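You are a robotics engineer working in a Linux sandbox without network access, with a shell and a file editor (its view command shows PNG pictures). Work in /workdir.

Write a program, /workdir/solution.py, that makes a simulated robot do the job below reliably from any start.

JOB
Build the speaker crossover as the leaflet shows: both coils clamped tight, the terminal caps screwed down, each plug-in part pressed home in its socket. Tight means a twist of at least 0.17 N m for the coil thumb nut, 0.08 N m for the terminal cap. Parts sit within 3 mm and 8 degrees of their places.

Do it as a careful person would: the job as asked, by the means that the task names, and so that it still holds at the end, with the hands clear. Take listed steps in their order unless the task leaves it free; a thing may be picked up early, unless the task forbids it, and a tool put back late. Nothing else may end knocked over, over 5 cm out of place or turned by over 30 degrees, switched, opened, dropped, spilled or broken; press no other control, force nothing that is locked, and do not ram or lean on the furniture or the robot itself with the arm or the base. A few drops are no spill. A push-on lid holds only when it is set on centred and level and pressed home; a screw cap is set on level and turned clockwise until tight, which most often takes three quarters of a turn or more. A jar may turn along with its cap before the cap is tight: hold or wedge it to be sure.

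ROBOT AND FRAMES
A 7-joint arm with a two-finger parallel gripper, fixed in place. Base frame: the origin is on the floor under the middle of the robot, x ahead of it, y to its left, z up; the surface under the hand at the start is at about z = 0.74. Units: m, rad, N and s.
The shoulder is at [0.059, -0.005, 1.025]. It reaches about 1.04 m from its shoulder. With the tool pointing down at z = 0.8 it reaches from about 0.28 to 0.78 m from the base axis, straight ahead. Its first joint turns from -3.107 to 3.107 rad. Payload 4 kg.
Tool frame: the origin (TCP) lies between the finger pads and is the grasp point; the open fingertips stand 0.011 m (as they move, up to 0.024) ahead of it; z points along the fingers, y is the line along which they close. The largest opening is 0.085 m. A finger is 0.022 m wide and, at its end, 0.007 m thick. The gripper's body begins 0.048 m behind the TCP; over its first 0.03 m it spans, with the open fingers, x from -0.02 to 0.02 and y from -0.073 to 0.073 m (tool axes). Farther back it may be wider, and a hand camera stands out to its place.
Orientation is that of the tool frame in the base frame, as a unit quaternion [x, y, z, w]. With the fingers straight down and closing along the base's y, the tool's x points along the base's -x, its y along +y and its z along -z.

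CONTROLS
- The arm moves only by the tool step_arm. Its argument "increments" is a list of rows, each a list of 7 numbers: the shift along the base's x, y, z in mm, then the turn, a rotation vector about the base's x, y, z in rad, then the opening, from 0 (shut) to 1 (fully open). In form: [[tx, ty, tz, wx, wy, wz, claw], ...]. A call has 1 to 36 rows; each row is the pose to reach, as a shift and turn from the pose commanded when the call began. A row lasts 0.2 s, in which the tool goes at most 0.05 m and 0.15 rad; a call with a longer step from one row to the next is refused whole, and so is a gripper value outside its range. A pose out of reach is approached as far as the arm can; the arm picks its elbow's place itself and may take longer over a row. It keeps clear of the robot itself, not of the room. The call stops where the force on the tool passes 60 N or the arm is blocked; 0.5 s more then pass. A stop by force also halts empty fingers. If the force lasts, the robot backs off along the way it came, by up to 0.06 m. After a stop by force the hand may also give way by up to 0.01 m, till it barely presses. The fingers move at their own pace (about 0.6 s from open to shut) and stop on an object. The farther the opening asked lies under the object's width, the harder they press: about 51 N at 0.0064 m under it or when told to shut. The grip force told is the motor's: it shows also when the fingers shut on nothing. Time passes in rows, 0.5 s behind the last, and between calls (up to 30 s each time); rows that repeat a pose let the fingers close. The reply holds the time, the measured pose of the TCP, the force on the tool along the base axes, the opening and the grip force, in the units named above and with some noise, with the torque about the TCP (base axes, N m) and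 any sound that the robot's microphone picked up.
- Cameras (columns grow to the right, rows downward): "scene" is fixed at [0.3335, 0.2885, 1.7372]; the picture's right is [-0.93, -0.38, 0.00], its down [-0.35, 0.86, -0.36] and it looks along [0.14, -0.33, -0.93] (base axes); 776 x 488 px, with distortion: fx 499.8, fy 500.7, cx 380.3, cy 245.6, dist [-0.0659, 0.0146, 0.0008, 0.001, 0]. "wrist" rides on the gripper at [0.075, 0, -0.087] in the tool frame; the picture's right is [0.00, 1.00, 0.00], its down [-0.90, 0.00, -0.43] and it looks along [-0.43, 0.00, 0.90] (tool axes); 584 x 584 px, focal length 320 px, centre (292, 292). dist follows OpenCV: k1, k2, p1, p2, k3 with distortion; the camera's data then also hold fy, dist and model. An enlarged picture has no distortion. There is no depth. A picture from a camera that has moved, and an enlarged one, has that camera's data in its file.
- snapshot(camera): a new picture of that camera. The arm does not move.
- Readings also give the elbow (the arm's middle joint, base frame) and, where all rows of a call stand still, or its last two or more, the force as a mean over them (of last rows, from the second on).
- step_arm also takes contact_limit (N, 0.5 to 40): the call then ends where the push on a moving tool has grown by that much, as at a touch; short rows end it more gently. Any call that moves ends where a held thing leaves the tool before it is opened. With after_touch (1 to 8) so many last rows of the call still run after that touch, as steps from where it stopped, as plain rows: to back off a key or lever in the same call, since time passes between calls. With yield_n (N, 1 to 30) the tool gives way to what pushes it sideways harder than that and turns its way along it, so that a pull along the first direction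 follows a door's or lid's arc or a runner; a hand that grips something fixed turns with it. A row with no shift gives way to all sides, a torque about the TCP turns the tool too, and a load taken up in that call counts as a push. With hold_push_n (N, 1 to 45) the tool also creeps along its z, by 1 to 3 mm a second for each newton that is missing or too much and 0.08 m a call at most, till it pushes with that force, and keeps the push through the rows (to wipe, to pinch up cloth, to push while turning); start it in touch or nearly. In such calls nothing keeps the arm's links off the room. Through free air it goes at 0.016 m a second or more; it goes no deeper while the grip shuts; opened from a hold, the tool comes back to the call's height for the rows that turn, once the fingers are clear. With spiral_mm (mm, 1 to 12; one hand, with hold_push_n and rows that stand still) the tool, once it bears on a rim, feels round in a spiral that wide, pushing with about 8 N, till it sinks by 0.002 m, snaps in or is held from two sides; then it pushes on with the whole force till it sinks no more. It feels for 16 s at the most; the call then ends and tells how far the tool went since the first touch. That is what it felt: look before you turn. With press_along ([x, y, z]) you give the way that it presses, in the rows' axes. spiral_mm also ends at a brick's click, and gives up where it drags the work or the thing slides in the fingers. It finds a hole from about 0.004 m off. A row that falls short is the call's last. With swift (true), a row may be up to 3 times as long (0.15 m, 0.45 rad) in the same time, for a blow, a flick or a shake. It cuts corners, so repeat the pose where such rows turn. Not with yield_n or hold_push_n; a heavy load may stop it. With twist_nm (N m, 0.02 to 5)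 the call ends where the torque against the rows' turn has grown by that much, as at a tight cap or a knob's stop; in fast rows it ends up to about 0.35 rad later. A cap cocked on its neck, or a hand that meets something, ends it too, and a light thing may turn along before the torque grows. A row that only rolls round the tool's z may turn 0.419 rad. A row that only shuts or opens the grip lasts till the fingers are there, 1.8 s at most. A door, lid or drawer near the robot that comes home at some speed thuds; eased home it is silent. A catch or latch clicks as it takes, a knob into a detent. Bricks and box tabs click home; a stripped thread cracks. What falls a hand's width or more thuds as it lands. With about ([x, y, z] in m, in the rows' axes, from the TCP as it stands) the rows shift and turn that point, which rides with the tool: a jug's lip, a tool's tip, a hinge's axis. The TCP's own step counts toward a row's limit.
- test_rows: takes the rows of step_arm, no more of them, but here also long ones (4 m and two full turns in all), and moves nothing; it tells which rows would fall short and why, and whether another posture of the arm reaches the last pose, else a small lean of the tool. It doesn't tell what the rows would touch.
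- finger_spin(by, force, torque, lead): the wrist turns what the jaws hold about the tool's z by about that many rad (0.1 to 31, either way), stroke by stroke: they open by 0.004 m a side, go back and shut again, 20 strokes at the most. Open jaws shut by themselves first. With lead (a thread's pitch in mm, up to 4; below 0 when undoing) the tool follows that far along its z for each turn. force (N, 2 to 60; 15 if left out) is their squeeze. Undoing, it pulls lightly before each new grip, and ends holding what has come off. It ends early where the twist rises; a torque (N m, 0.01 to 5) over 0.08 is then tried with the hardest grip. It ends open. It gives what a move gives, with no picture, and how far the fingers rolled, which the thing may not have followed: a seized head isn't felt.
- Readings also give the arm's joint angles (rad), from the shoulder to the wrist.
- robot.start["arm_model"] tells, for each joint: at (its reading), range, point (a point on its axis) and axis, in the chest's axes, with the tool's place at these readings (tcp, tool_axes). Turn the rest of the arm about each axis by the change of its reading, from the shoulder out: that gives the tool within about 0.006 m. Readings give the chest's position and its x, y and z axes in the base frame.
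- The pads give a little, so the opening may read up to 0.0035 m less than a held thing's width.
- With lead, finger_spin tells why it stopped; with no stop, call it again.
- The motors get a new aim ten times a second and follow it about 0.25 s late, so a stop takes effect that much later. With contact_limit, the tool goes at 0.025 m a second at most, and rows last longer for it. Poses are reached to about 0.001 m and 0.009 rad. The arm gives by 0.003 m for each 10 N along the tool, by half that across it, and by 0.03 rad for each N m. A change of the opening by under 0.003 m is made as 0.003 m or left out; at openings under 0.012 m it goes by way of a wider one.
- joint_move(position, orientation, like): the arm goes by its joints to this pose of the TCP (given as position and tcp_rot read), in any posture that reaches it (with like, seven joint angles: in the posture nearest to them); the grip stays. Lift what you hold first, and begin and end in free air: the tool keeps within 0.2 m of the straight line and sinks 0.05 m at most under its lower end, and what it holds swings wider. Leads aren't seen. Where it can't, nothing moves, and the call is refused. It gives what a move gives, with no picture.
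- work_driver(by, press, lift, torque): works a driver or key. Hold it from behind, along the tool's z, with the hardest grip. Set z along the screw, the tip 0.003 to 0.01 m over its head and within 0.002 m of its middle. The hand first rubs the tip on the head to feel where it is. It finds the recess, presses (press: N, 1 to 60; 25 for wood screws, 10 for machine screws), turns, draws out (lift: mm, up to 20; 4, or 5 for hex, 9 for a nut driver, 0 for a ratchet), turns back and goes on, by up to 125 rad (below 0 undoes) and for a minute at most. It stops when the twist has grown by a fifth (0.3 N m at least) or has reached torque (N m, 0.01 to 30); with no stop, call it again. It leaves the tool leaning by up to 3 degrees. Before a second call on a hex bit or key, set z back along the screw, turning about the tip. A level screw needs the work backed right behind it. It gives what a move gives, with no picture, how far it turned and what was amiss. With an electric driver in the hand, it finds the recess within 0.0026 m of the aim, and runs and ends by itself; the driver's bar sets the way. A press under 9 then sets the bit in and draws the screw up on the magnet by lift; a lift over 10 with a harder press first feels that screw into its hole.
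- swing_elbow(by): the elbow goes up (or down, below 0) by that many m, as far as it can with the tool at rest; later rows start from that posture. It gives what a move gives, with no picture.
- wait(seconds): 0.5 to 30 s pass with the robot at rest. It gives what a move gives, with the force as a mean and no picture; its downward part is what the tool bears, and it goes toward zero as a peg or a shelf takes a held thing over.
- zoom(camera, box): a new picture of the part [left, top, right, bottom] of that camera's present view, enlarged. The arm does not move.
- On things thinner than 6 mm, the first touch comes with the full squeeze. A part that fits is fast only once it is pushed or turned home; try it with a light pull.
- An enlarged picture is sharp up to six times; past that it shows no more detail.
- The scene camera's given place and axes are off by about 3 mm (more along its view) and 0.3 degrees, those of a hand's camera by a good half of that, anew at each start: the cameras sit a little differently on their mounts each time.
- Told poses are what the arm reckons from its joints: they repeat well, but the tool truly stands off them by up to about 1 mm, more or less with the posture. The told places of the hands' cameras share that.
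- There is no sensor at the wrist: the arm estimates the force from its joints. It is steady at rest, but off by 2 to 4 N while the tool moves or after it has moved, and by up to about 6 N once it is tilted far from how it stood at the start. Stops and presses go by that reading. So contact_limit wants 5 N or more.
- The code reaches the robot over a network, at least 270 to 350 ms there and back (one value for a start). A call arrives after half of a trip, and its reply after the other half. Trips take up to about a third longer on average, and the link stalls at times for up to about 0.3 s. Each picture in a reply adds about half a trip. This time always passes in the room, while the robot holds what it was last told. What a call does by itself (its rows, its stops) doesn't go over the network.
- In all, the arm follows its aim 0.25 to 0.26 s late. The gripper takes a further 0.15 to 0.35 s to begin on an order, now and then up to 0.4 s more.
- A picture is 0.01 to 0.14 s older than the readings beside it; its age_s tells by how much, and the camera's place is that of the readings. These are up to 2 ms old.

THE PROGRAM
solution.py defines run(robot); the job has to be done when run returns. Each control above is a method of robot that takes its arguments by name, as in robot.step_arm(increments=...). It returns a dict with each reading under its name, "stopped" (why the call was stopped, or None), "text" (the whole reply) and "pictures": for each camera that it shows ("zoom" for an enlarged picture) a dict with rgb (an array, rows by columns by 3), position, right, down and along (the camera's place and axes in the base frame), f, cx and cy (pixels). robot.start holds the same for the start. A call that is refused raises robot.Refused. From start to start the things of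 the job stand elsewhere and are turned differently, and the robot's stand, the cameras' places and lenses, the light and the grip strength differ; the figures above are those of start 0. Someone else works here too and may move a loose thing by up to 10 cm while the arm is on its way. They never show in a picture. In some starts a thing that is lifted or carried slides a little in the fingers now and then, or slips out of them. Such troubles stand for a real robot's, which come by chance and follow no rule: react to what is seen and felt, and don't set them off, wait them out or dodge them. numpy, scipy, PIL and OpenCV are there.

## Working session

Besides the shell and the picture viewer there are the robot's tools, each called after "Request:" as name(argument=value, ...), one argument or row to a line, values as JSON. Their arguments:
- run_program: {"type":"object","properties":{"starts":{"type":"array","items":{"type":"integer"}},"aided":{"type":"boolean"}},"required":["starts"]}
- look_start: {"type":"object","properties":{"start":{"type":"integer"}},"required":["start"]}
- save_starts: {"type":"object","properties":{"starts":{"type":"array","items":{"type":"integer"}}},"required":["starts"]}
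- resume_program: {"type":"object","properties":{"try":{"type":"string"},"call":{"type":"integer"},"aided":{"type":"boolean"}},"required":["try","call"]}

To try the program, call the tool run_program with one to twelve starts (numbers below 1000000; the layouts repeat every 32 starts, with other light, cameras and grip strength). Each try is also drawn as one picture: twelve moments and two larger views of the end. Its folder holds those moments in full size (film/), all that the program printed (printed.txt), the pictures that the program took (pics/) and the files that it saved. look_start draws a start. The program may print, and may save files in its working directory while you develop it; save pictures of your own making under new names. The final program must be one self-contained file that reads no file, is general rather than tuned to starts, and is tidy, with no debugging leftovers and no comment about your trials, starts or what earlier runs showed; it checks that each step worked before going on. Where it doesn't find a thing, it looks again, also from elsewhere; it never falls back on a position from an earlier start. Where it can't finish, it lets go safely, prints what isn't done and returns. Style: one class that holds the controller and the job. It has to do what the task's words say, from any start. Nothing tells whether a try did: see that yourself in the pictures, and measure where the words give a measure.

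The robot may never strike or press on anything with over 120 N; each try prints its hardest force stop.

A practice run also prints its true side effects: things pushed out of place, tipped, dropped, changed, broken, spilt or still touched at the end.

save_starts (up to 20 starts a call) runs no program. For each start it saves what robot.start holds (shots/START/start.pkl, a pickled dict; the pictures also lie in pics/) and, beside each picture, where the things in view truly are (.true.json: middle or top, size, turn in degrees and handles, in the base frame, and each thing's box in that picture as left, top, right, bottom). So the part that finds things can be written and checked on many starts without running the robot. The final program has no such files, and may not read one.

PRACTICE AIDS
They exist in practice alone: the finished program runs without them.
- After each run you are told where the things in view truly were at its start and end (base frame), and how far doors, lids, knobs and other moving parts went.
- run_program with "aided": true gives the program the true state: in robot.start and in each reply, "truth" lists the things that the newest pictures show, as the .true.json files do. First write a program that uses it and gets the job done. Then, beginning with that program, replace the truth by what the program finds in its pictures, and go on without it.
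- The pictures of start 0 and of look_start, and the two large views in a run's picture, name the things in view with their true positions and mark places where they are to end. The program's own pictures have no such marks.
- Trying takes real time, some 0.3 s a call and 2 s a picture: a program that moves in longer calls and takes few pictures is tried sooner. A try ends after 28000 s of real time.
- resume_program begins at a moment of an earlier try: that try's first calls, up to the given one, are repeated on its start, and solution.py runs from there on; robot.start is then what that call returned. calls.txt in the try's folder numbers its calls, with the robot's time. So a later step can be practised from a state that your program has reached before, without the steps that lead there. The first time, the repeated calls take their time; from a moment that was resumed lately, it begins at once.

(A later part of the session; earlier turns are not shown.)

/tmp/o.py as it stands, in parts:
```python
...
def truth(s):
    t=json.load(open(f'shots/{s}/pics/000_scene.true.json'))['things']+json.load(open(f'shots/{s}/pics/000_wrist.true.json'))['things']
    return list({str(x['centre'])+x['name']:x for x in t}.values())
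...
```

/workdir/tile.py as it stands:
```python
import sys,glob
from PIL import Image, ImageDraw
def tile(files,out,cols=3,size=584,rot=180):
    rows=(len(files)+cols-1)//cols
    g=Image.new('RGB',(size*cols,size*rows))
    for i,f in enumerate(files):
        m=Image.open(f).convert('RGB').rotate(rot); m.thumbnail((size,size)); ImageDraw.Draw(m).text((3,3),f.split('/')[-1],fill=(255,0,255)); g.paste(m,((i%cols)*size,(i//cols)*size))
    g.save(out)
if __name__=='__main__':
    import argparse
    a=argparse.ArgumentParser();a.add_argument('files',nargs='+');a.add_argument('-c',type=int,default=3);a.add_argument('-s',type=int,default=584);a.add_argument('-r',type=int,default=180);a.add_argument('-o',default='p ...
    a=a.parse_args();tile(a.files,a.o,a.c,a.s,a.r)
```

View /workdir/pics/a.png

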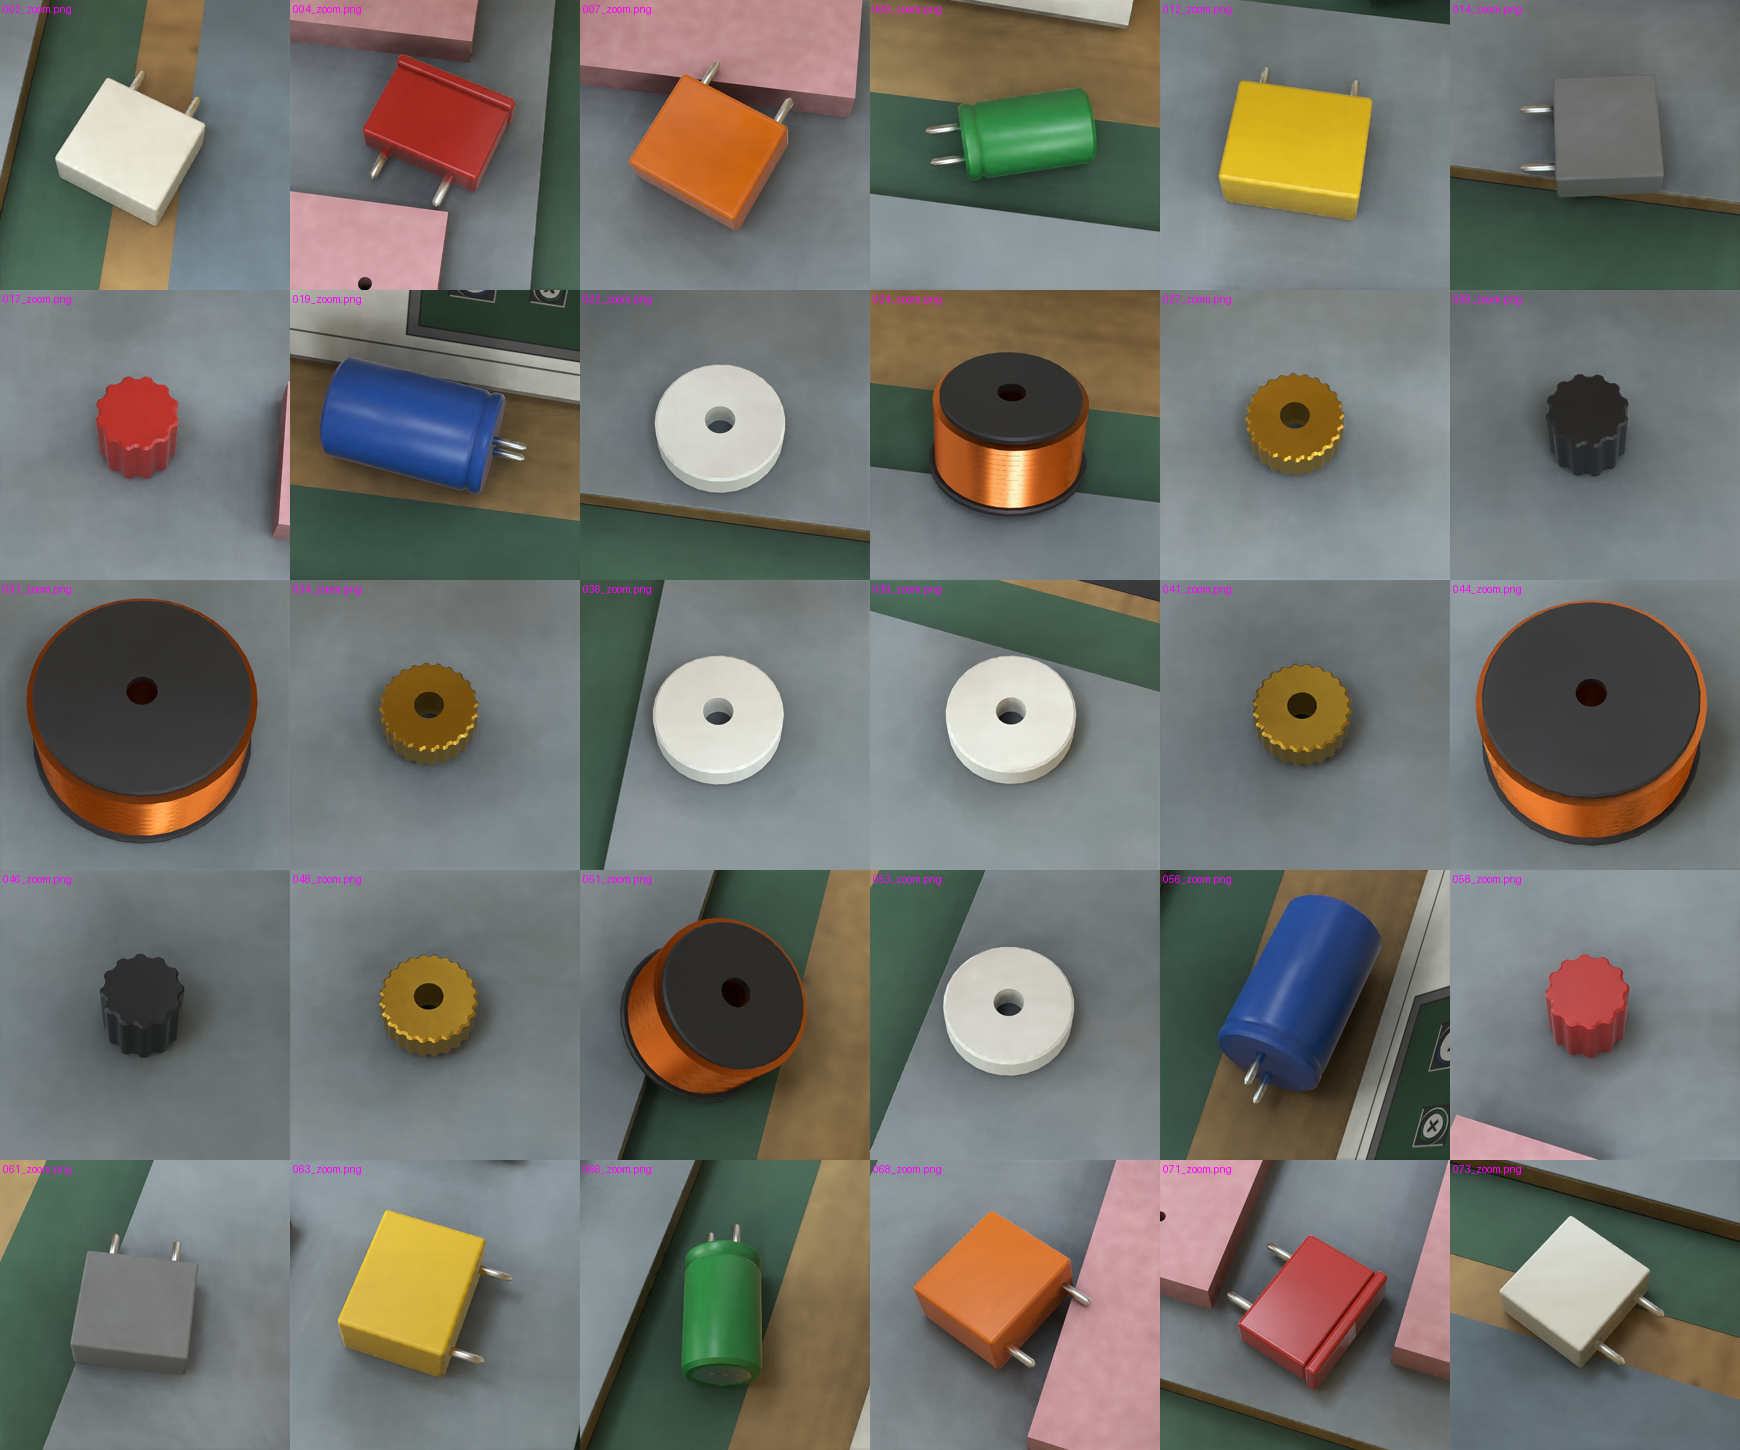

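View /workdir/pics/b.png

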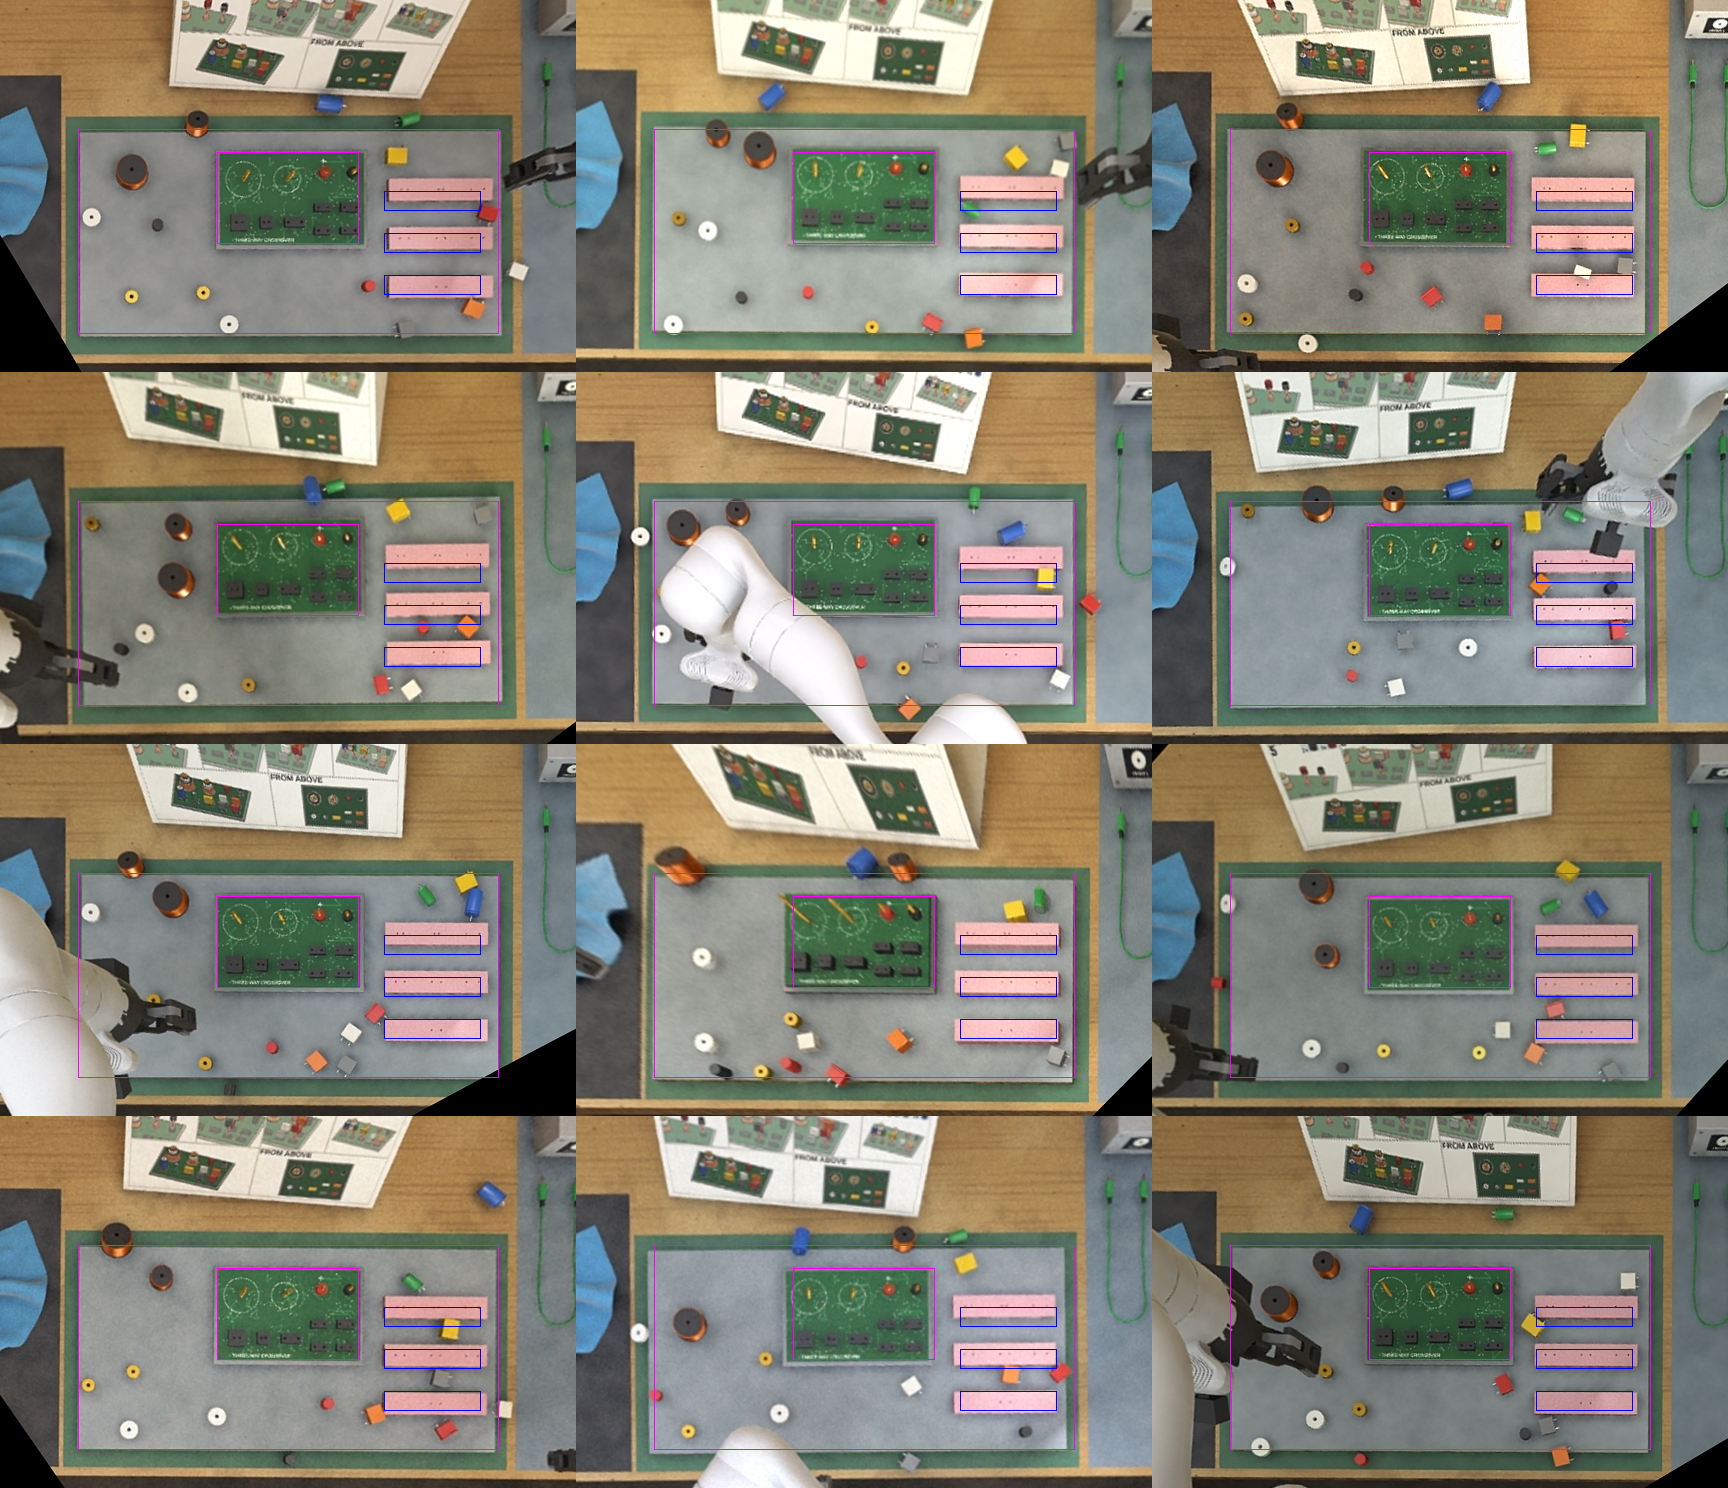

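```bash
cd /workdir && cat > /tmp/v.py <<'E'
import sys;sys.path.insert(0,'/tmp')
from o import *
from scipy.spatial.transform import Rotation as Rot
np.set_printoptions(precision=3,suppress=True,linewidth=200)
for s in range(22):
    d=pickle.load(open(f'shots/{s}/start.pkl','rb'));b=[x for x in truth(s) if 'board' in x['name']][0]
    y=np.radians(b['yaw']);c=np.array(b['centre'][:2])
    if 'grey' in b['name']: c=c+0.055*np.array([-np.sin(y),np.cos(y)])
    w=d['pictures']['wrist'];R=Rot.from_quat(d['tcp_rot']);sc=d['pictures']['scene']
    B=lambda p:Rot.from_euler('z',-y).apply(np.array(p)-[*c,.74])*1000
    print(s,b['name'][:5],b['foot_top_z'],'yaw',b['yaw'],'base',B([0,0,0]).round()[:2],'tcp',B(d['position']).round(),'cam',R.inv().apply(np.array(w['position'])-d['position']),R.inv().apply(w['along']),round(w['f']),w['rgb'].shape[:2],'dist' in w,'scene',B(sc['position']).round(),sc['rgb'].shape[:2],round(sc['f']), round(d['joint angles'][6],2))
print(d['arm_model']);print({k:v for k,v in w.items() if k!='rgb'});print(d.keys())
E
python /tmp/v.py
```

```text
0 grey  [0.74, 0.759] yaw -98.0 base [  70. -550.] tcp [250. -38. 267.] cam [ 0.075  0.    -0.087] [-0.43  -0.002  0.903] 320 (584, 584) False scene [-263. -260.  997.] (488, 776) 500 -2.35
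1 grey  [0.74, 0.759] yaw -95.0 base [ 201. -586.] tcp [ 266. -132.  355.] cam [ 0.075  0.    -0.088] [-0.43   0.002  0.903] 320 (584, 584) False scene [ -78. -398. 1024.] (488, 776) 519 -2.81Traceback (most recent call last):
  File "/tmp/v.py", line 6, in <module>
    d=pickle.load(open(f'shots/{s}/start.pkl','rb'));b=[x for x in truth(s) if 'board' in x['name']][0]
                                                       ~~~~~~~~~~~~~~~~~~~~~~~~~~~~~~~~~~~~~~~~~~~~~^^^
IndexError: list index out of range
```

```bash
cd /workdir && sed -i "s/d=pickle.load(open(f'shots\/{s}\/start.pkl','rb'));b=\[x for x in truth(s) if 'board' in x\['name'\]\]\[0\]/d=pickle.load(open(f'shots\/{s}\/start.pkl','rb'));b=[x for x in truth(s) if 'board' in x['name']]\n    if not b: print(s,'no board'); continue\n    b=b[0]/" /tmp/v.py && python /tmp/v.py
```

```text
0 grey  [0.74, 0.759] yaw -98.0 base [  70. -550.] tcp [250. -38. 267.] cam [ 0.075  0.    -0.087] [-0.43  -0.002  0.903] 320 (584, 584) False scene [-263. -260.  997.] (488, 776) 500 -2.35
1 grey  [0.74, 0.759] yaw -95.0 base [ 201. -586.] tcp [ 266. -132.  355.] cam [ 0.075  0.    -0.088] [-0.43   0.002  0.903] 320 (584, 584) False scene [ -78. -398. 1024.] (488, 776) 519 -2.81
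2 no board
3 grey  [0.74, 0.759] yaw -97.0 base [ 196. -586.] tcp [-219. -312.  271.] cam [ 0.075  0.    -0.088] [-0.43   0.     0.903] 320 (584, 584) False scene [ 201. -362.  996.] (488, 776) 570 2.14
4 grey  [0.74, 0.759] yaw -81.0 base [  94. -599.] tcp [-181. -232.  326.] cam [ 0.075  0.    -0.087] [-0.43  -0.001  0.903] 320 (584, 584) False scene [ 230. -362. 1012.] (488, 776) 498 2.23
5 grey  [0.74, 0.759] yaw -79.0 base [  66. -636.] tcp [ -3. -97. 248.] cam [ 0.075 -0.    -0.088] [-0.43   0.001  0.903] 320 (584, 584) False scene [ -88. -485. 1324.] (488, 776) 619 2.48
6 grey  [0.74, 0.759] yaw -76.0 base [ 157. -543.] tcp [-164. -196.  268.] cam [ 0.075  0.    -0.087] [-0.43  -0.001  0.903] 320 (584, 584) False scene [ -38. -451. 1402.] (488, 776) 619 2.03
7 cross [0.749, 0.805] yaw -80.0 base [ 104. -546.] tcp [159.  -6. 264.] cam [ 0.075  0.    -0.088] [-0.429  0.     0.903] 320 (584, 584) False scene [-118. -328. 1011.] (488, 776) 480 2.65
8 grey  [0.74, 0.759] yaw -93.0 base [  78. -594.] tcp [-135. -185.  262.] cam [ 0.075  0.    -0.087] [-0.43   0.001  0.903] 320 (584, 584) False scene [ 186. -324. 1026.] (488, 776) 619 2.45
9 grey  [0.74, 0.759] yaw -102.0 base [ 213. -604.] tcp [  45. -170.  286.] cam [ 0.075  0.    -0.088] [-0.43  -0.     0.903] 320 (584, 584) False scene [  66. -264. 1088.] (488, 776) 511 2.54
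10 grey  [0.74, 0.759] yaw -47.0 base [  88. -578.] tcp [-103. -195.  259.] cam [ 0.075  0.    -0.088] [-0.43  -0.001  0.903] 320 (584, 584) False scene [ 597. -562.  682.] (488, 776) 528 1.78
11 no board
12 grey  [0.74, 0.759] yaw -78.0 base [ 175. -577.] tcp [  67. -105.  304.] cam [ 0.075 -0.    -0.088] [-0.43   0.001  0.903] 320 (584, 584) False scene [  42. -251. 1046.] (488, 776) 619 2.43
13 grey  [0.74, 0.759] yaw -81.0 base [  72. -545.] tcp [-234. -203.  340.] cam [ 0.075  0.    -0.088] [-0.43  -0.002  0.903] 320 (584, 584) False scene [  90. -224. 1031.] (488, 776) 507 2.15
14 grey  [0.74, 0.759] yaw -92.0 base [ 125. -688.] tcp [ 308. -234.  297.] cam [ 0.075  0.    -0.087] [-0.43   0.001  0.903] 320 (584, 584) False scene [-266. -228. 1094.] (488, 776) 540 -2.46
15 grey  [0.74, 0.759] yaw -102.0 base [ 113. -571.] tcp [ -35. -134.  322.] cam [ 0.075  0.    -0.088] [-0.429  0.001  0.903] 320 (584, 584) False scene [ -17. -504. 1410.] (488, 776) 619 2.65
16 cross [0.749, 0.805] yaw -99.0 base [ 166. -578.] tcp [ 60. -45. 253.] cam [ 0.075 -0.    -0.087] [-0.43  -0.     0.903] 320 (584, 584) False scene [-243. -362.  986.] (488, 776) 510 2.69
17 grey  [0.74, 0.759] yaw -92.0 base [ 226. -580.] tcp [-123. -281.  256.] cam [ 0.075  0.    -0.088] [-0.43  -0.002  0.903] 320 (584, 584) False scene [ -62. -272. 1064.] (488, 776) 502 2.21
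18 grey  [0.74, 0.759] yaw -103.0 base [ 140. -603.] tcp [  34. -155.  306.] cam [ 0.075  0.    -0.088] [-0.431  0.001  0.903] 320 (584, 584) False scene [-241. -336. 1027.] (488, 776) 566 2.32
19 grey  [0.74, 0.759] yaw -91.0 base [  81. -574.] tcp [ 227. -137.  345.] cam [ 0.075  0.    -0.088] [-0.431 -0.     0.902] 320 (584, 584) False scene [ -84. -331. 1065.] (488, 776) 494 -2.59
20 cross [0.749, 0.805] yaw -44.0 base [-254. -597.] tcp [-189. -102.  263.] cam [ 0.075 -0.    -0.087] [-0.43   0.     0.903] 320 (584, 584) False scene [  97. -409. 1052.] (488, 776) 439 2.34
21 grey  [0.74, 0.759] yaw -82.0 base [  88. -580.] tcp [-128. -174.  321.] cam [ 0.075  0.    -0.088] [-0.431  0.001  0.903] 320 (584, 584) False scene [ 210. -402. 1004.] (488, 776) 586 2.37
{'at': [0.54751, 0.26197, -0.21712, 1.51233, 0.05672, 1.37305, 2.37243], 'range': [[-3.05433, 3.05433], [-2.19911, 2.19911], [-3.05433, 3.05433], [0.03491, 2.53073], [-3.05433, 3.05433], [-2.04204, 2.04204], [-3.05433, 3.05433]], 'point': [[0.06, 0.0, -0.1284], [0.0628, -0.0046, 0.0], [0.1126, 0.0183, 0.2032], [0.1548, 0.0513, 0.4068], [0.2973, 0.198, 0.3663], [0.3719, 0.2703, 0.3455], [0.3718, 0.2705, 0.1781]], 'axis': [[0.0, 0.0, 1.0], [-0.5205, 0.8539, 0.0], [-0.2211, -0.1348, -0.9659], [-0.6859, 0.7256, 0.0558], [-0.7051, -0.6815, 0.1959], [-0.695, 0.719, 0.0001], [-0.0003, -0.0005, 1.0]], 'slides': [False, False, False, False, False, False, False], 'tcp': [0.3719, 0.2706, 0.036], 'tool_axes': [[-1.0, 0.0007, -0.0003], [0.0007, 1.0, 0.0005], [0.0003, 0.0005, -1.0]]}
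{'position': array([0.297, 0.271, 1.148]), 'right': array([0., 1., 0.]), 'down': array([ 0.903, -0.001,  0.431]), 'along': array([ 0.431,  0.   , -0.903]), 'f': 319.6, 'cx': 292.0, 'cy': 292.0, 'age_s': 0.034}
dict_keys(['stopped', 'text', 'time', 'position', 'tcp_rot', 'wrist_force', 'wrist_torque', 'width', 'gripper_force', 'joint angles', 'elbow', 'chest position', 'chest axes', 'pictures', 'arm_model'])
```

```bash
cd /workdir && ls /tmp/*.py && cat /tmp/ba.py | head -80; ls runs/005_start0/pics; python tile.py $(ls runs/005_start0/pics/*zoom*.png | head -4) -c 2 -s 584
```

```text
/tmp/ba.py
/tmp/ba2.py
/tmp/ba3.py
/tmp/g.py
/tmp/o.py
/tmp/v.py
import pickle,numpy as np,cv2
from scipy.spatial.transform import Rotation as Rot
from scipy.optimize import least_squares
np.set_printoptions(precision=2,suppress=True,linewidth=150)
out=pickle.load(open('runs/005_start0/board0.pkl','rb'))
Zs=[o[2]['zoom'] for o in out if o[0]=='boardzoom']
c,s=np.cos(np.radians(-98)),np.sin(np.radians(-98))
def W(u,v,z): return np.stack([0.555+(c*u-s*v)/1000,-0.008+(s*u+c*v)/1000,0*u+z],-1)
def proj(pic,X,cal=np.zeros(7)):
    A=np.array([pic['right'],pic['down'],pic['along']])
    Y=(X-pic['position'])@A.T
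    Y=Rot.from_rotvec(cal[3:6]*1e-3).apply((Y-cal[:3]*1e-3).reshape(-1,3)).reshape(Y.shape)
    return np.array([pic['cx'],pic['cy']])+pic['f']*(1+cal[6]*1e-3)*Y[...,:2]/Y[...,2:]
H=np.array([(-96,-39),(-85.5,-39),(-49.5,-39),(-42,-39),(-10,-39),(12,-39),(40,-14),(55,-14),(82,-14),(103,-14),(40,-53),(55,-53),(84.5,-53),(100.5,-53)],float)
H=(H-[1,0])*0.98
obs=[]
S=10
for k,pic in enumerate(Zs):
    for i,h in enumerate(H):
        u,v=np.meshgrid(np.arange(-7,7.01,1/S),np.arange(-7,7.01,1/S))
        X=W(u+h[0],v+h[1]-2,0.768)
        q=proj(pic,X)
        if q.min()<0 or q.max()>583: continue
        im=cv2.remap(pic['rgb'],q[...,0].astype('f4'),q[...,1].astype('f4'),cv2.INTER_LINEAR)
        g=cv2.GaussianBlur(im.mean(2).astype('f4'),(0,0),1)
        n,lab,st,ce=cv2.connectedComponentsWithStats((g<0.33*np.median(g)).astype('u1'))
        cand=[(np.hypot(*(ce[j]-70)),j) for j in range(1,n) if 330<st[j,4]<560 and max(st[j,2:4])<28]
        if not cand: continue
        d,j=min(cand)
        if d>37: continue
        obs.append((k,i,q[lab==j].mean(0)))
print(len(obs))
def res(x,usef=0):
    cal=x[:7].copy(); cal[6]*=usef; P=x[8:].reshape(-1,2); X=W(P[:,0],P[:,1],0.768+x[7]*1e-3)
    return np.concatenate([(proj(Zs[k],X[i:i+1],cal)[0]-q)/Zs[k]['f']*220 for k,i,q in obs]+[x[:3]/1.7*0.1,x[3:6]/3*0.1,x[6:7]*0.01])
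for usef in (0,1):
    r=least_squares(res,np.r_[np.zeros(8),H.ravel()],args=(usef,),loss='soft_l1',f_scale=0.3)
    print('cal',r.x[:8],'rms mm',np.sqrt(np.mean(r.fun**2)));print(r.x[8:].reshape(-1,2).T)
    e=r.fun[:2*len(obs)].reshape(-1,2); ks=np.array([o[0]//4 for o in obs])
    for v in range(6): print(v,(ks==v).sum(),e[ks==v].mean(0),e[ks==v].std(0))
pickle.dump(r.x,open('/tmp/ba.pkl','wb'))
000_scene.json
000_scene.png
000_wrist.json
000_wrist.png
002_wrist.json
002_wrist.png
003_zoom.json
003_zoom.png
004_zoom.json
004_zoom.png
005_zoom.json
005_zoom.png
006_zoom.json
006_zoom.png
009_wrist.json
009_wrist.png
010_zoom.json
010_zoom.png
011_zoom.json
011_zoom.png
012_zoom.json
012_zoom.png
013_zoom.json
013_zoom.png
016_wrist.json
016_wrist.png
017_zoom.json
017_zoom.png
018_zoom.json
018_zoom.png
019_zoom.json
019_zoom.png
020_zoom.json
020_zoom.png
023_wrist.json
023_wrist.png
024_zoom.json
024_zoom.png
025_zoom.json
025_zoom.png
026_zoom.json
026_zoom.png
027_zoom.json
027_zoom.png
030_wrist.json
030_wrist.png
031_zoom.json
031_zoom.png
032_zoom.json
032_zoom.png
033_zoom.json
033_zoom.png
034_zoom.json
034_zoom.png
037_wrist.json
037_wrist.png
038_zoom.json
038_zoom.png
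039_zoom.json
039_zoom.png
040_zoom.json
040_zoom.png
041_zoom.json
041_zoom.png
047_zoom.json
047_zoom.png
050_zoom.json
050_zoom.png
052_zoom.json
052_zoom.png
055_zoom.json
055_zoom.png
057_zoom.json
057_zoom.png
```

View /workdir/pics/a.png

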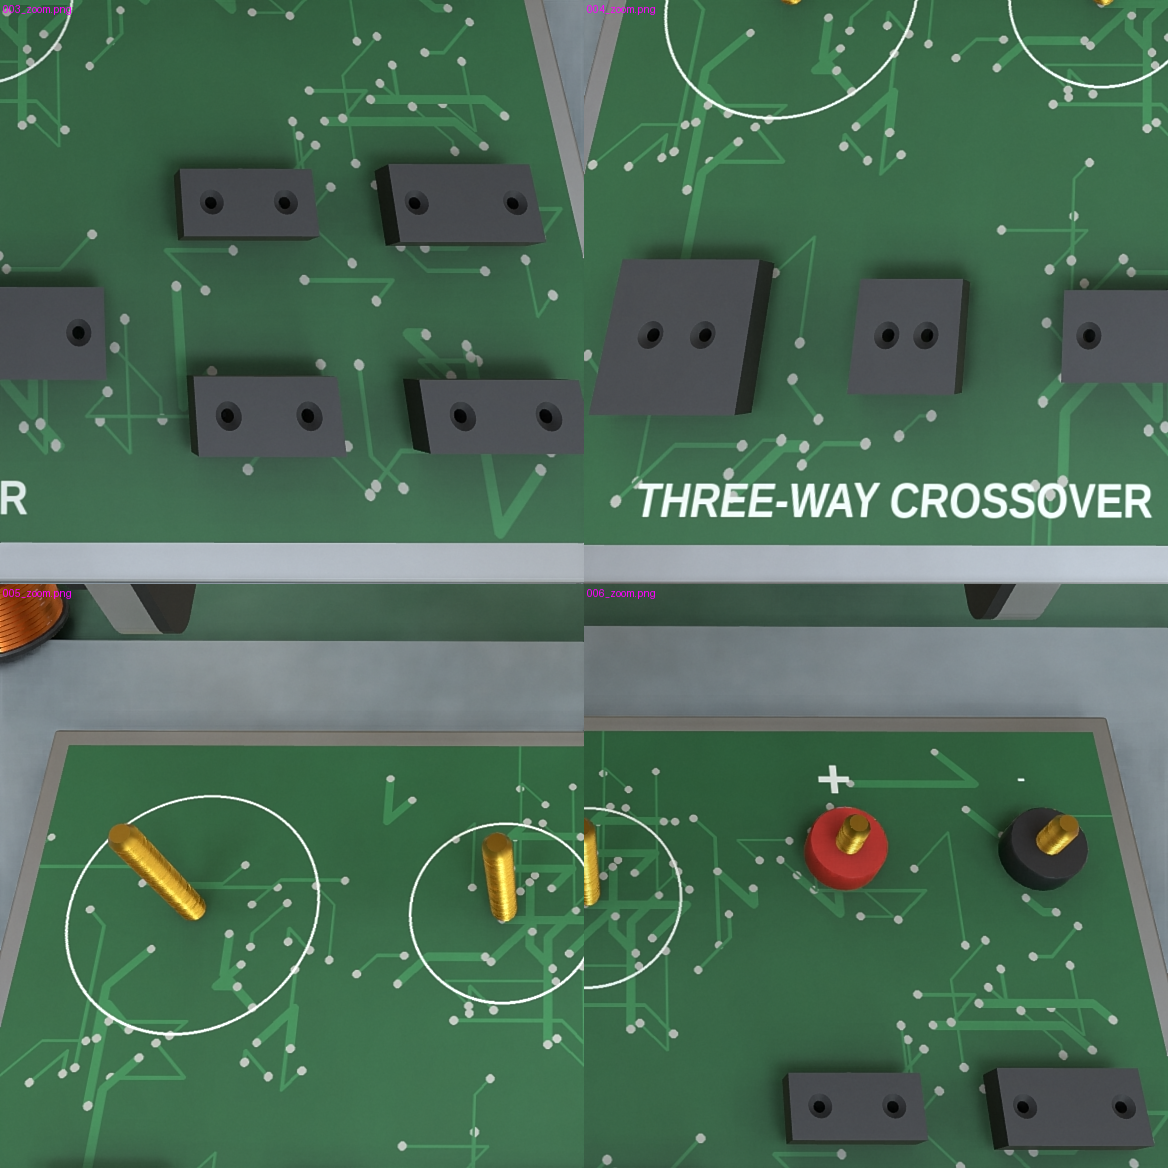

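```bash
mkdir -p /workdir/src && cd /workdir && cat > src/a_base.py <<'E'
"""Builds the speaker crossover: coils, clamp discs, thumb nuts, terminal caps and plug-in parts.

Lengths are in mm. Places are in the job frame: its origin lies on the table under the middle of the
circuit board, x runs to the right along the board, y towards the leaflet and z up. Poses are 4 x 4 matrices.
"""
from collections import namedtuple
from types import SimpleNamespace

import cv2
import numpy as np
from scipy.optimize import least_squares
from scipy.spatial.transform import Rotation

# ---------------------------------------------------------------- the kit

TABLE_HEIGHT = 740.0
MAT_TOP, FOAM_TOP, BOARD_TOP, SOCKET_TOP, BORE_LEVEL = 9.0, 19.0, 21.0, 30.0, 28.5
MAT = (-350, 350, -225, 115)
BORDER = (-372, 372, -247, 137)
BOARD = (-125, 125, -82, 82)
FOAMS = [(162, 333, y - 18, y + 18) for y in (15, -65, -145)]
SOCKETS = [(-88, -40, 10), (-44, -40, 7.5), (2, -40, 22), (48, -16, 15), (92, -16, 20), (48, -54, 15), (92, -54, 16)]
BORES = np.array([(x + side * pitch / 2, y, BORE_LEVEL) for x, y, pitch in SOCKETS for side in (-1, 1)])

View = namedtuple('View', 'rgb matrix eye')


# ---------------------------------------------------------------- geometry

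def pose(position=(0, 0, 0), rotvec=(0, 0, 0)):
    matrix = np.eye(4)
    matrix[:3, :3] = Rotation.from_rotvec(rotvec).as_matrix()
    matrix[:3, 3] = position
    return matrix


def shift(x=0.0, y=0.0, z=0.0):
    return pose((x, y, z))


def turn(axis, degrees):
    return pose(rotvec=np.radians(degrees) * np.eye(3)['xyz'.index(axis)])


def carry(matrix, points):
    """The points, given in a pose's own frame, in the frame around it."""
    return np.asarray(points, float) @ matrix[:3, :3].T + matrix[:3, 3]


def placed(matrix, position):
    """The same orientation at another position."""
    matrix = matrix.copy()
    matrix[:3, 3] = position
    return matrix


def rotvec_of(matrix):
    return Rotation.from_matrix(matrix[:3, :3]).as_rotvec()


def wrap(degrees, period=360):
    return (degrees + period / 2) % period - period / 2


def bearing(vector):
    return np.degrees(np.arctan2(vector[1], vector[0]))


def inside(rectangle, x, y, margin=0.0):
    left, right, front, back = rectangle
    return (x > left - margin) & (x < right + margin) & (y > front - margin) & (y < back + margin)


inv = np.linalg.inv
DOWN = turn('y', 180)


def lean_and_yaw(tool):
    """Splits a tool pose into its lean from straight down (a level rotation vector) and its yaw."""
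    axis = np.cross((0, 0, -1), tool[:3, 2])
    sine = np.linalg.norm(axis)
    lean = axis * np.arctan2(sine, -tool[2, 2]) / max(sine, 1e-9)
    return lean, bearing((pose(rotvec=-lean) @ tool @ DOWN)[:3, 0])


def tool_pose(position, yaw, lean=(0, 0, 0)):
    return pose(position, lean) @ turn('z', yaw) @ DOWN


# ---------------------------------------------------------------- pictures

def camera_pose(picture):
    camera = np.eye(4)
    camera[:3, :3] = np.transpose([picture['right'], picture['down'], picture['along']])
    camera[:3, 3] = np.asarray(picture['position']) * 1000
    return camera


def make_view(picture, camera):
    lens = np.array([[picture['f'], 0, picture['cx'] - 0.5],
                     [0, picture.get('fy', picture['f']), picture['cy'] - 0.5], [0, 0, 1]])
    rgb = np.ascontiguousarray(picture['rgb'])
    if 'dist' in picture:
        rgb = cv2.undistort(rgb, lens, np.asarray(picture['dist'], float))
    return View(rgb, lens @ inv(camera)[:3], camera[:3, 3])


def project(view, points):
    rays = np.asarray(points, float) @ view.matrix[:, :3].T + view.matrix[:, 3]
    return rays[..., :2] / np.maximum(rays[..., 2:], 1.0)


def unproject(view, pixels, level):
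    pixels = np.asarray(pixels, float)
    rays = np.concatenate([pixels, np.ones_like(pixels[..., :1])], -1) @ inv(view.matrix[:, :3]).T
    return view.eye + rays * (level - view.eye[2]) / np.minimum(rays[..., 2:], -1e-6)


def sample(image, pixels):
    """The image at these pixels (an array of rows by columns by 2); 0 outside."""
    return cv2.remap(image, pixels.astype(np.float32), None, cv2.INTER_LINEAR)


def top_view(view, xs, ys, level):
    x, y = np.meshgrid(xs, ys)
    return sample(view.rgb, project(view, np.stack([x, y, np.full_like(x, level)], -1))).astype(np.float32)


def blur(image, sigma):
    return cv2.GaussianBlur(image, (0, 0), sigma)


def ramp(value, low, high):
    return np.clip((value - low) / (high - low), 0, 1)


def tones(rgb):
    """Red and blue against green, and the brightness, all as logarithms."""
    red, green, blue = np.moveaxis(np.log(np.asarray(rgb, np.float32) + 8), -1, 0)
    return np.stack([red - green, blue - green, (red + green + blue) / 3], -1)


def find_mat(views):
    """The job frame, roughly, from views in the base frame: by the green board and border and the pink foam."""
    step = 5.0
    xs, ys = np.arange(-300, 1400, step), np.arange(-950, 950, step)
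    green = pink = 0
    for view in views:
        red, blue, _ = np.moveaxis(tones(top_view(view, xs, ys, TABLE_HEIGHT + 14)), -1, 0)
        green = np.maximum(green, ramp(-red, 0.15, 0.3) * ramp(-blue, -0.02, 0.1))
        pink = np.maximum(pink, ramp(red, 0.1, 0.2) * ramp(blue, -0.22, -0.1))
    seen = np.dstack([green, pink]).astype(np.float32)
    grid = np.arange(-450, 451, step)

    def match(yaw):
        x, y, _ = np.moveaxis(carry(turn('z', -yaw), np.dstack([*np.meshgrid(grid, grid), 0 * np.outer(grid, grid)])), -1, 0)
        board, mat = inside(BOARD, x, y, -7), inside(MAT, x, y)
        foam = sum(inside(strip, x, y) for strip in FOAMS)
        wanted = np.dstack([board + 0.5 * (inside(BORDER, x, y) & ~mat), 2.0 * foam])
        template = wanted - 0.5 * (mat[..., None] & (wanted == 0))
        _, best, _, (column, row) = cv2.minMaxLoc(cv2.matchTemplate(seen, template.astype(np.float32), cv2.TM_CCORR))
        middle = len(grid) // 2
        return best / wanted.sum(), yaw, (xs[column + middle], ys[row + middle], TABLE_HEIGHT)

    yaw = max(map(match, range(-180, 180, 6)))[1]
    score, yaw, position = max(map(match, yaw + np.arange(-4, 4.1, 0.5)))
    return score, shift(*position) @ turn('z', yaw)


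def find_bores(view, reach):
    """The sockets' bores in this view, as (index, pixel); their pattern is sought up to `reach` from its place."""
    step = 0.25
    xs, ys = np.arange(-135, 135, step), np.arange(-90, 20, step)
    light = top_view(view, xs, ys, BORE_LEVEL).mean(2)
    valid = cv2.erode((light > 0).astype(np.uint8), np.ones((25, 25)))
    dark = (1 - blur(light, 0.6 / step) / (blur(light, 2.0 / step) + 3)) * valid
    peaks = np.argwhere((dark == cv2.dilate(dark, np.ones((15, 15)))) & (dark > 0.2))
    spots = []
    for row, column in peaks:
        weight = np.maximum(dark[row - 6:row + 7, column - 6:column + 7] - 0.5 * dark[row, column], 0)
        if weight.shape == (13, 13):
            offset = np.array([weight.sum(0), weight.sum(1)]) @ np.arange(-6, 7) / weight.sum()
            spots.append((xs[column] + step * offset[0], ys[row] + step * offset[1], BORE_LEVEL))
    if len(spots) < 4:
        return []
    spots = np.array(spots)
    best_gaps, best_score = None, 0
    for yaw in np.arange(-0.2, 0.21, 0.04) * reach:
        offsets = spots[None] - carry(turn('z', yaw), BORES)[:, None]
        for offset in offsets[np.linalg.norm(offsets, axis=-1) < reach]:
            gaps = np.linalg.norm(offsets - offset, axis=-1)
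            score = np.maximum(1 - (gaps.min(1) / 3) ** 2, 0).sum()
            if score > best_score:
                best_gaps, best_score = gaps, score
    if best_score < 4:
        return []
    return [(index, project(view, spots[gaps.argmin()])) for index, gaps in enumerate(best_gaps) if gaps.min() < 3]
E
cat > /tmp/t1.py <<'E'
import sys,time;sys.path.insert(0,'/tmp');sys.path.insert(0,'src')
from o import truth,pickle
from a_base import *
np.set_printoptions(precision=1,suppress=True,linewidth=200)
for s in range(22):
    d=pickle.load(open(f'shots/{s}/start.pkl','rb'));b=[x for x in truth(s) if 'board' in x['name']]
    t=time.time()
    sc,F=find_mat([make_view(p,camera_pose(p)) for p in d['pictures'].values()])
    e=''
    if b:
        b=b[0];y=np.radians(b['yaw']);c=np.array(b['centre'][:2])
        if 'grey' in b['name']: c=c+0.055*np.array([-np.sin(y),np.cos(y)])
        e=(F[:2,3]-c*1000,round(bearing(F[:3,0])-b['yaw'],1))
    print(s,round(sc,2),F[:2,3],round(bearing(F[:3,0])),e,round(time.time()-t,1),inv(F)[:2,3])
E
python /tmp/t1.py
```

```text
0 0.8 [550. -10.] -98 (array([-4.5, -2.3]), np.float64(-0.0)) 0.8 [  66.6 -546. ]
1 0.79 [600. 150.] -95 (array([-1.8,  0.8]), np.float64(0.0)) 0.8 [ 201.7 -584.6]
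2 0.73 [590.  95.] -96  0.8 [ 161.2 -575.5]
3 0.71 [605. 130.] -97 (array([-0.6,  6.7]), np.float64(0.0)) 0.9 [ 202.8 -584.6]
4 0.77 [580. 185.] -80 (array([ 2.7, -1.6]), np.float64(1.0)) 0.9 [  81.5 -603.3]
5 0.75 [610. 190.] -79 (array([-2. ,  3.5]), np.float64(0.0)) 0.9 [  70.1 -635. ]
6 0.8 [490. 285.] -76 (array([0.6, 1.7]), np.float64(0.0)) 0.8 [ 158.  -544.4]
7 0.81 [515. 200.] -80 (array([-5.,  3.]), np.float64(0.5)) 0.7 [ 102.8 -542.8]
8 0.82 [595.  45.] -94 (array([-1.9, -2.1]), np.float64(-0.5)) 0.9 [  81.2 -591.1]
9 0.76 [635.  80.] -102 (array([ 0.2, -2.6]), np.float64(0.0)) 0.9 [ 210.3 -604.5]
10 0.72 [360. 455.] -48 (array([-3.2, -3.5]), np.float64(-0.5)) 1.0 [  92.2 -572.8]
11 0.75 [525. 155.] -80  0.9 [  66.2 -543.4]
12 0.48 [525. 290.] -78 (array([-2.8, -1.4]), np.float64(0.5)) 0.9 [ 169.5 -575.3]
13 0.82 [520. 160.] -80 (array([-7.3,  3.4]), np.float64(0.5)) 0.9 [  72.  -539.3]
14 0.8 [690. 105.] -92 (array([-2. ,  3.9]), np.float64(-0.5)) 0.9 [ 135.  -684.8]
15 0.74 [580.  -5.] -102 (array([-1.8,  3.4]), np.float64(0.5)) 0.9 [ 110.7 -569.4]
16 0.75 [595.  75.] -98 (array([-2.,  1.]), np.float64(0.5)) 0.9 [ 162.1 -577.4]
17 0.8 [585. 220.] -92 (array([-3. , 13.9]), np.float64(0.0)) 0.9 [ 240.3 -577. ]
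18 0.85 [620.   0.] -102 (array([ 1.4, -0.6]), np.float64(0.5)) 0.9 [ 134.2 -605.3]
19 0.82 [575.  75.] -90 (array([0., 4.]), np.float64(0.5)) 0.9 [  80.  -574.3]
20 0.83 [595. 255.] -44 (array([-2.,  2.]), np.float64(0.5)) 0.9 [-256.1 -594.5]
21 0.81 [560. 170.] -82 (array([-2.5,  2.3]), np.float64(-0.5)) 0.7 [  95.5 -577.4]
```

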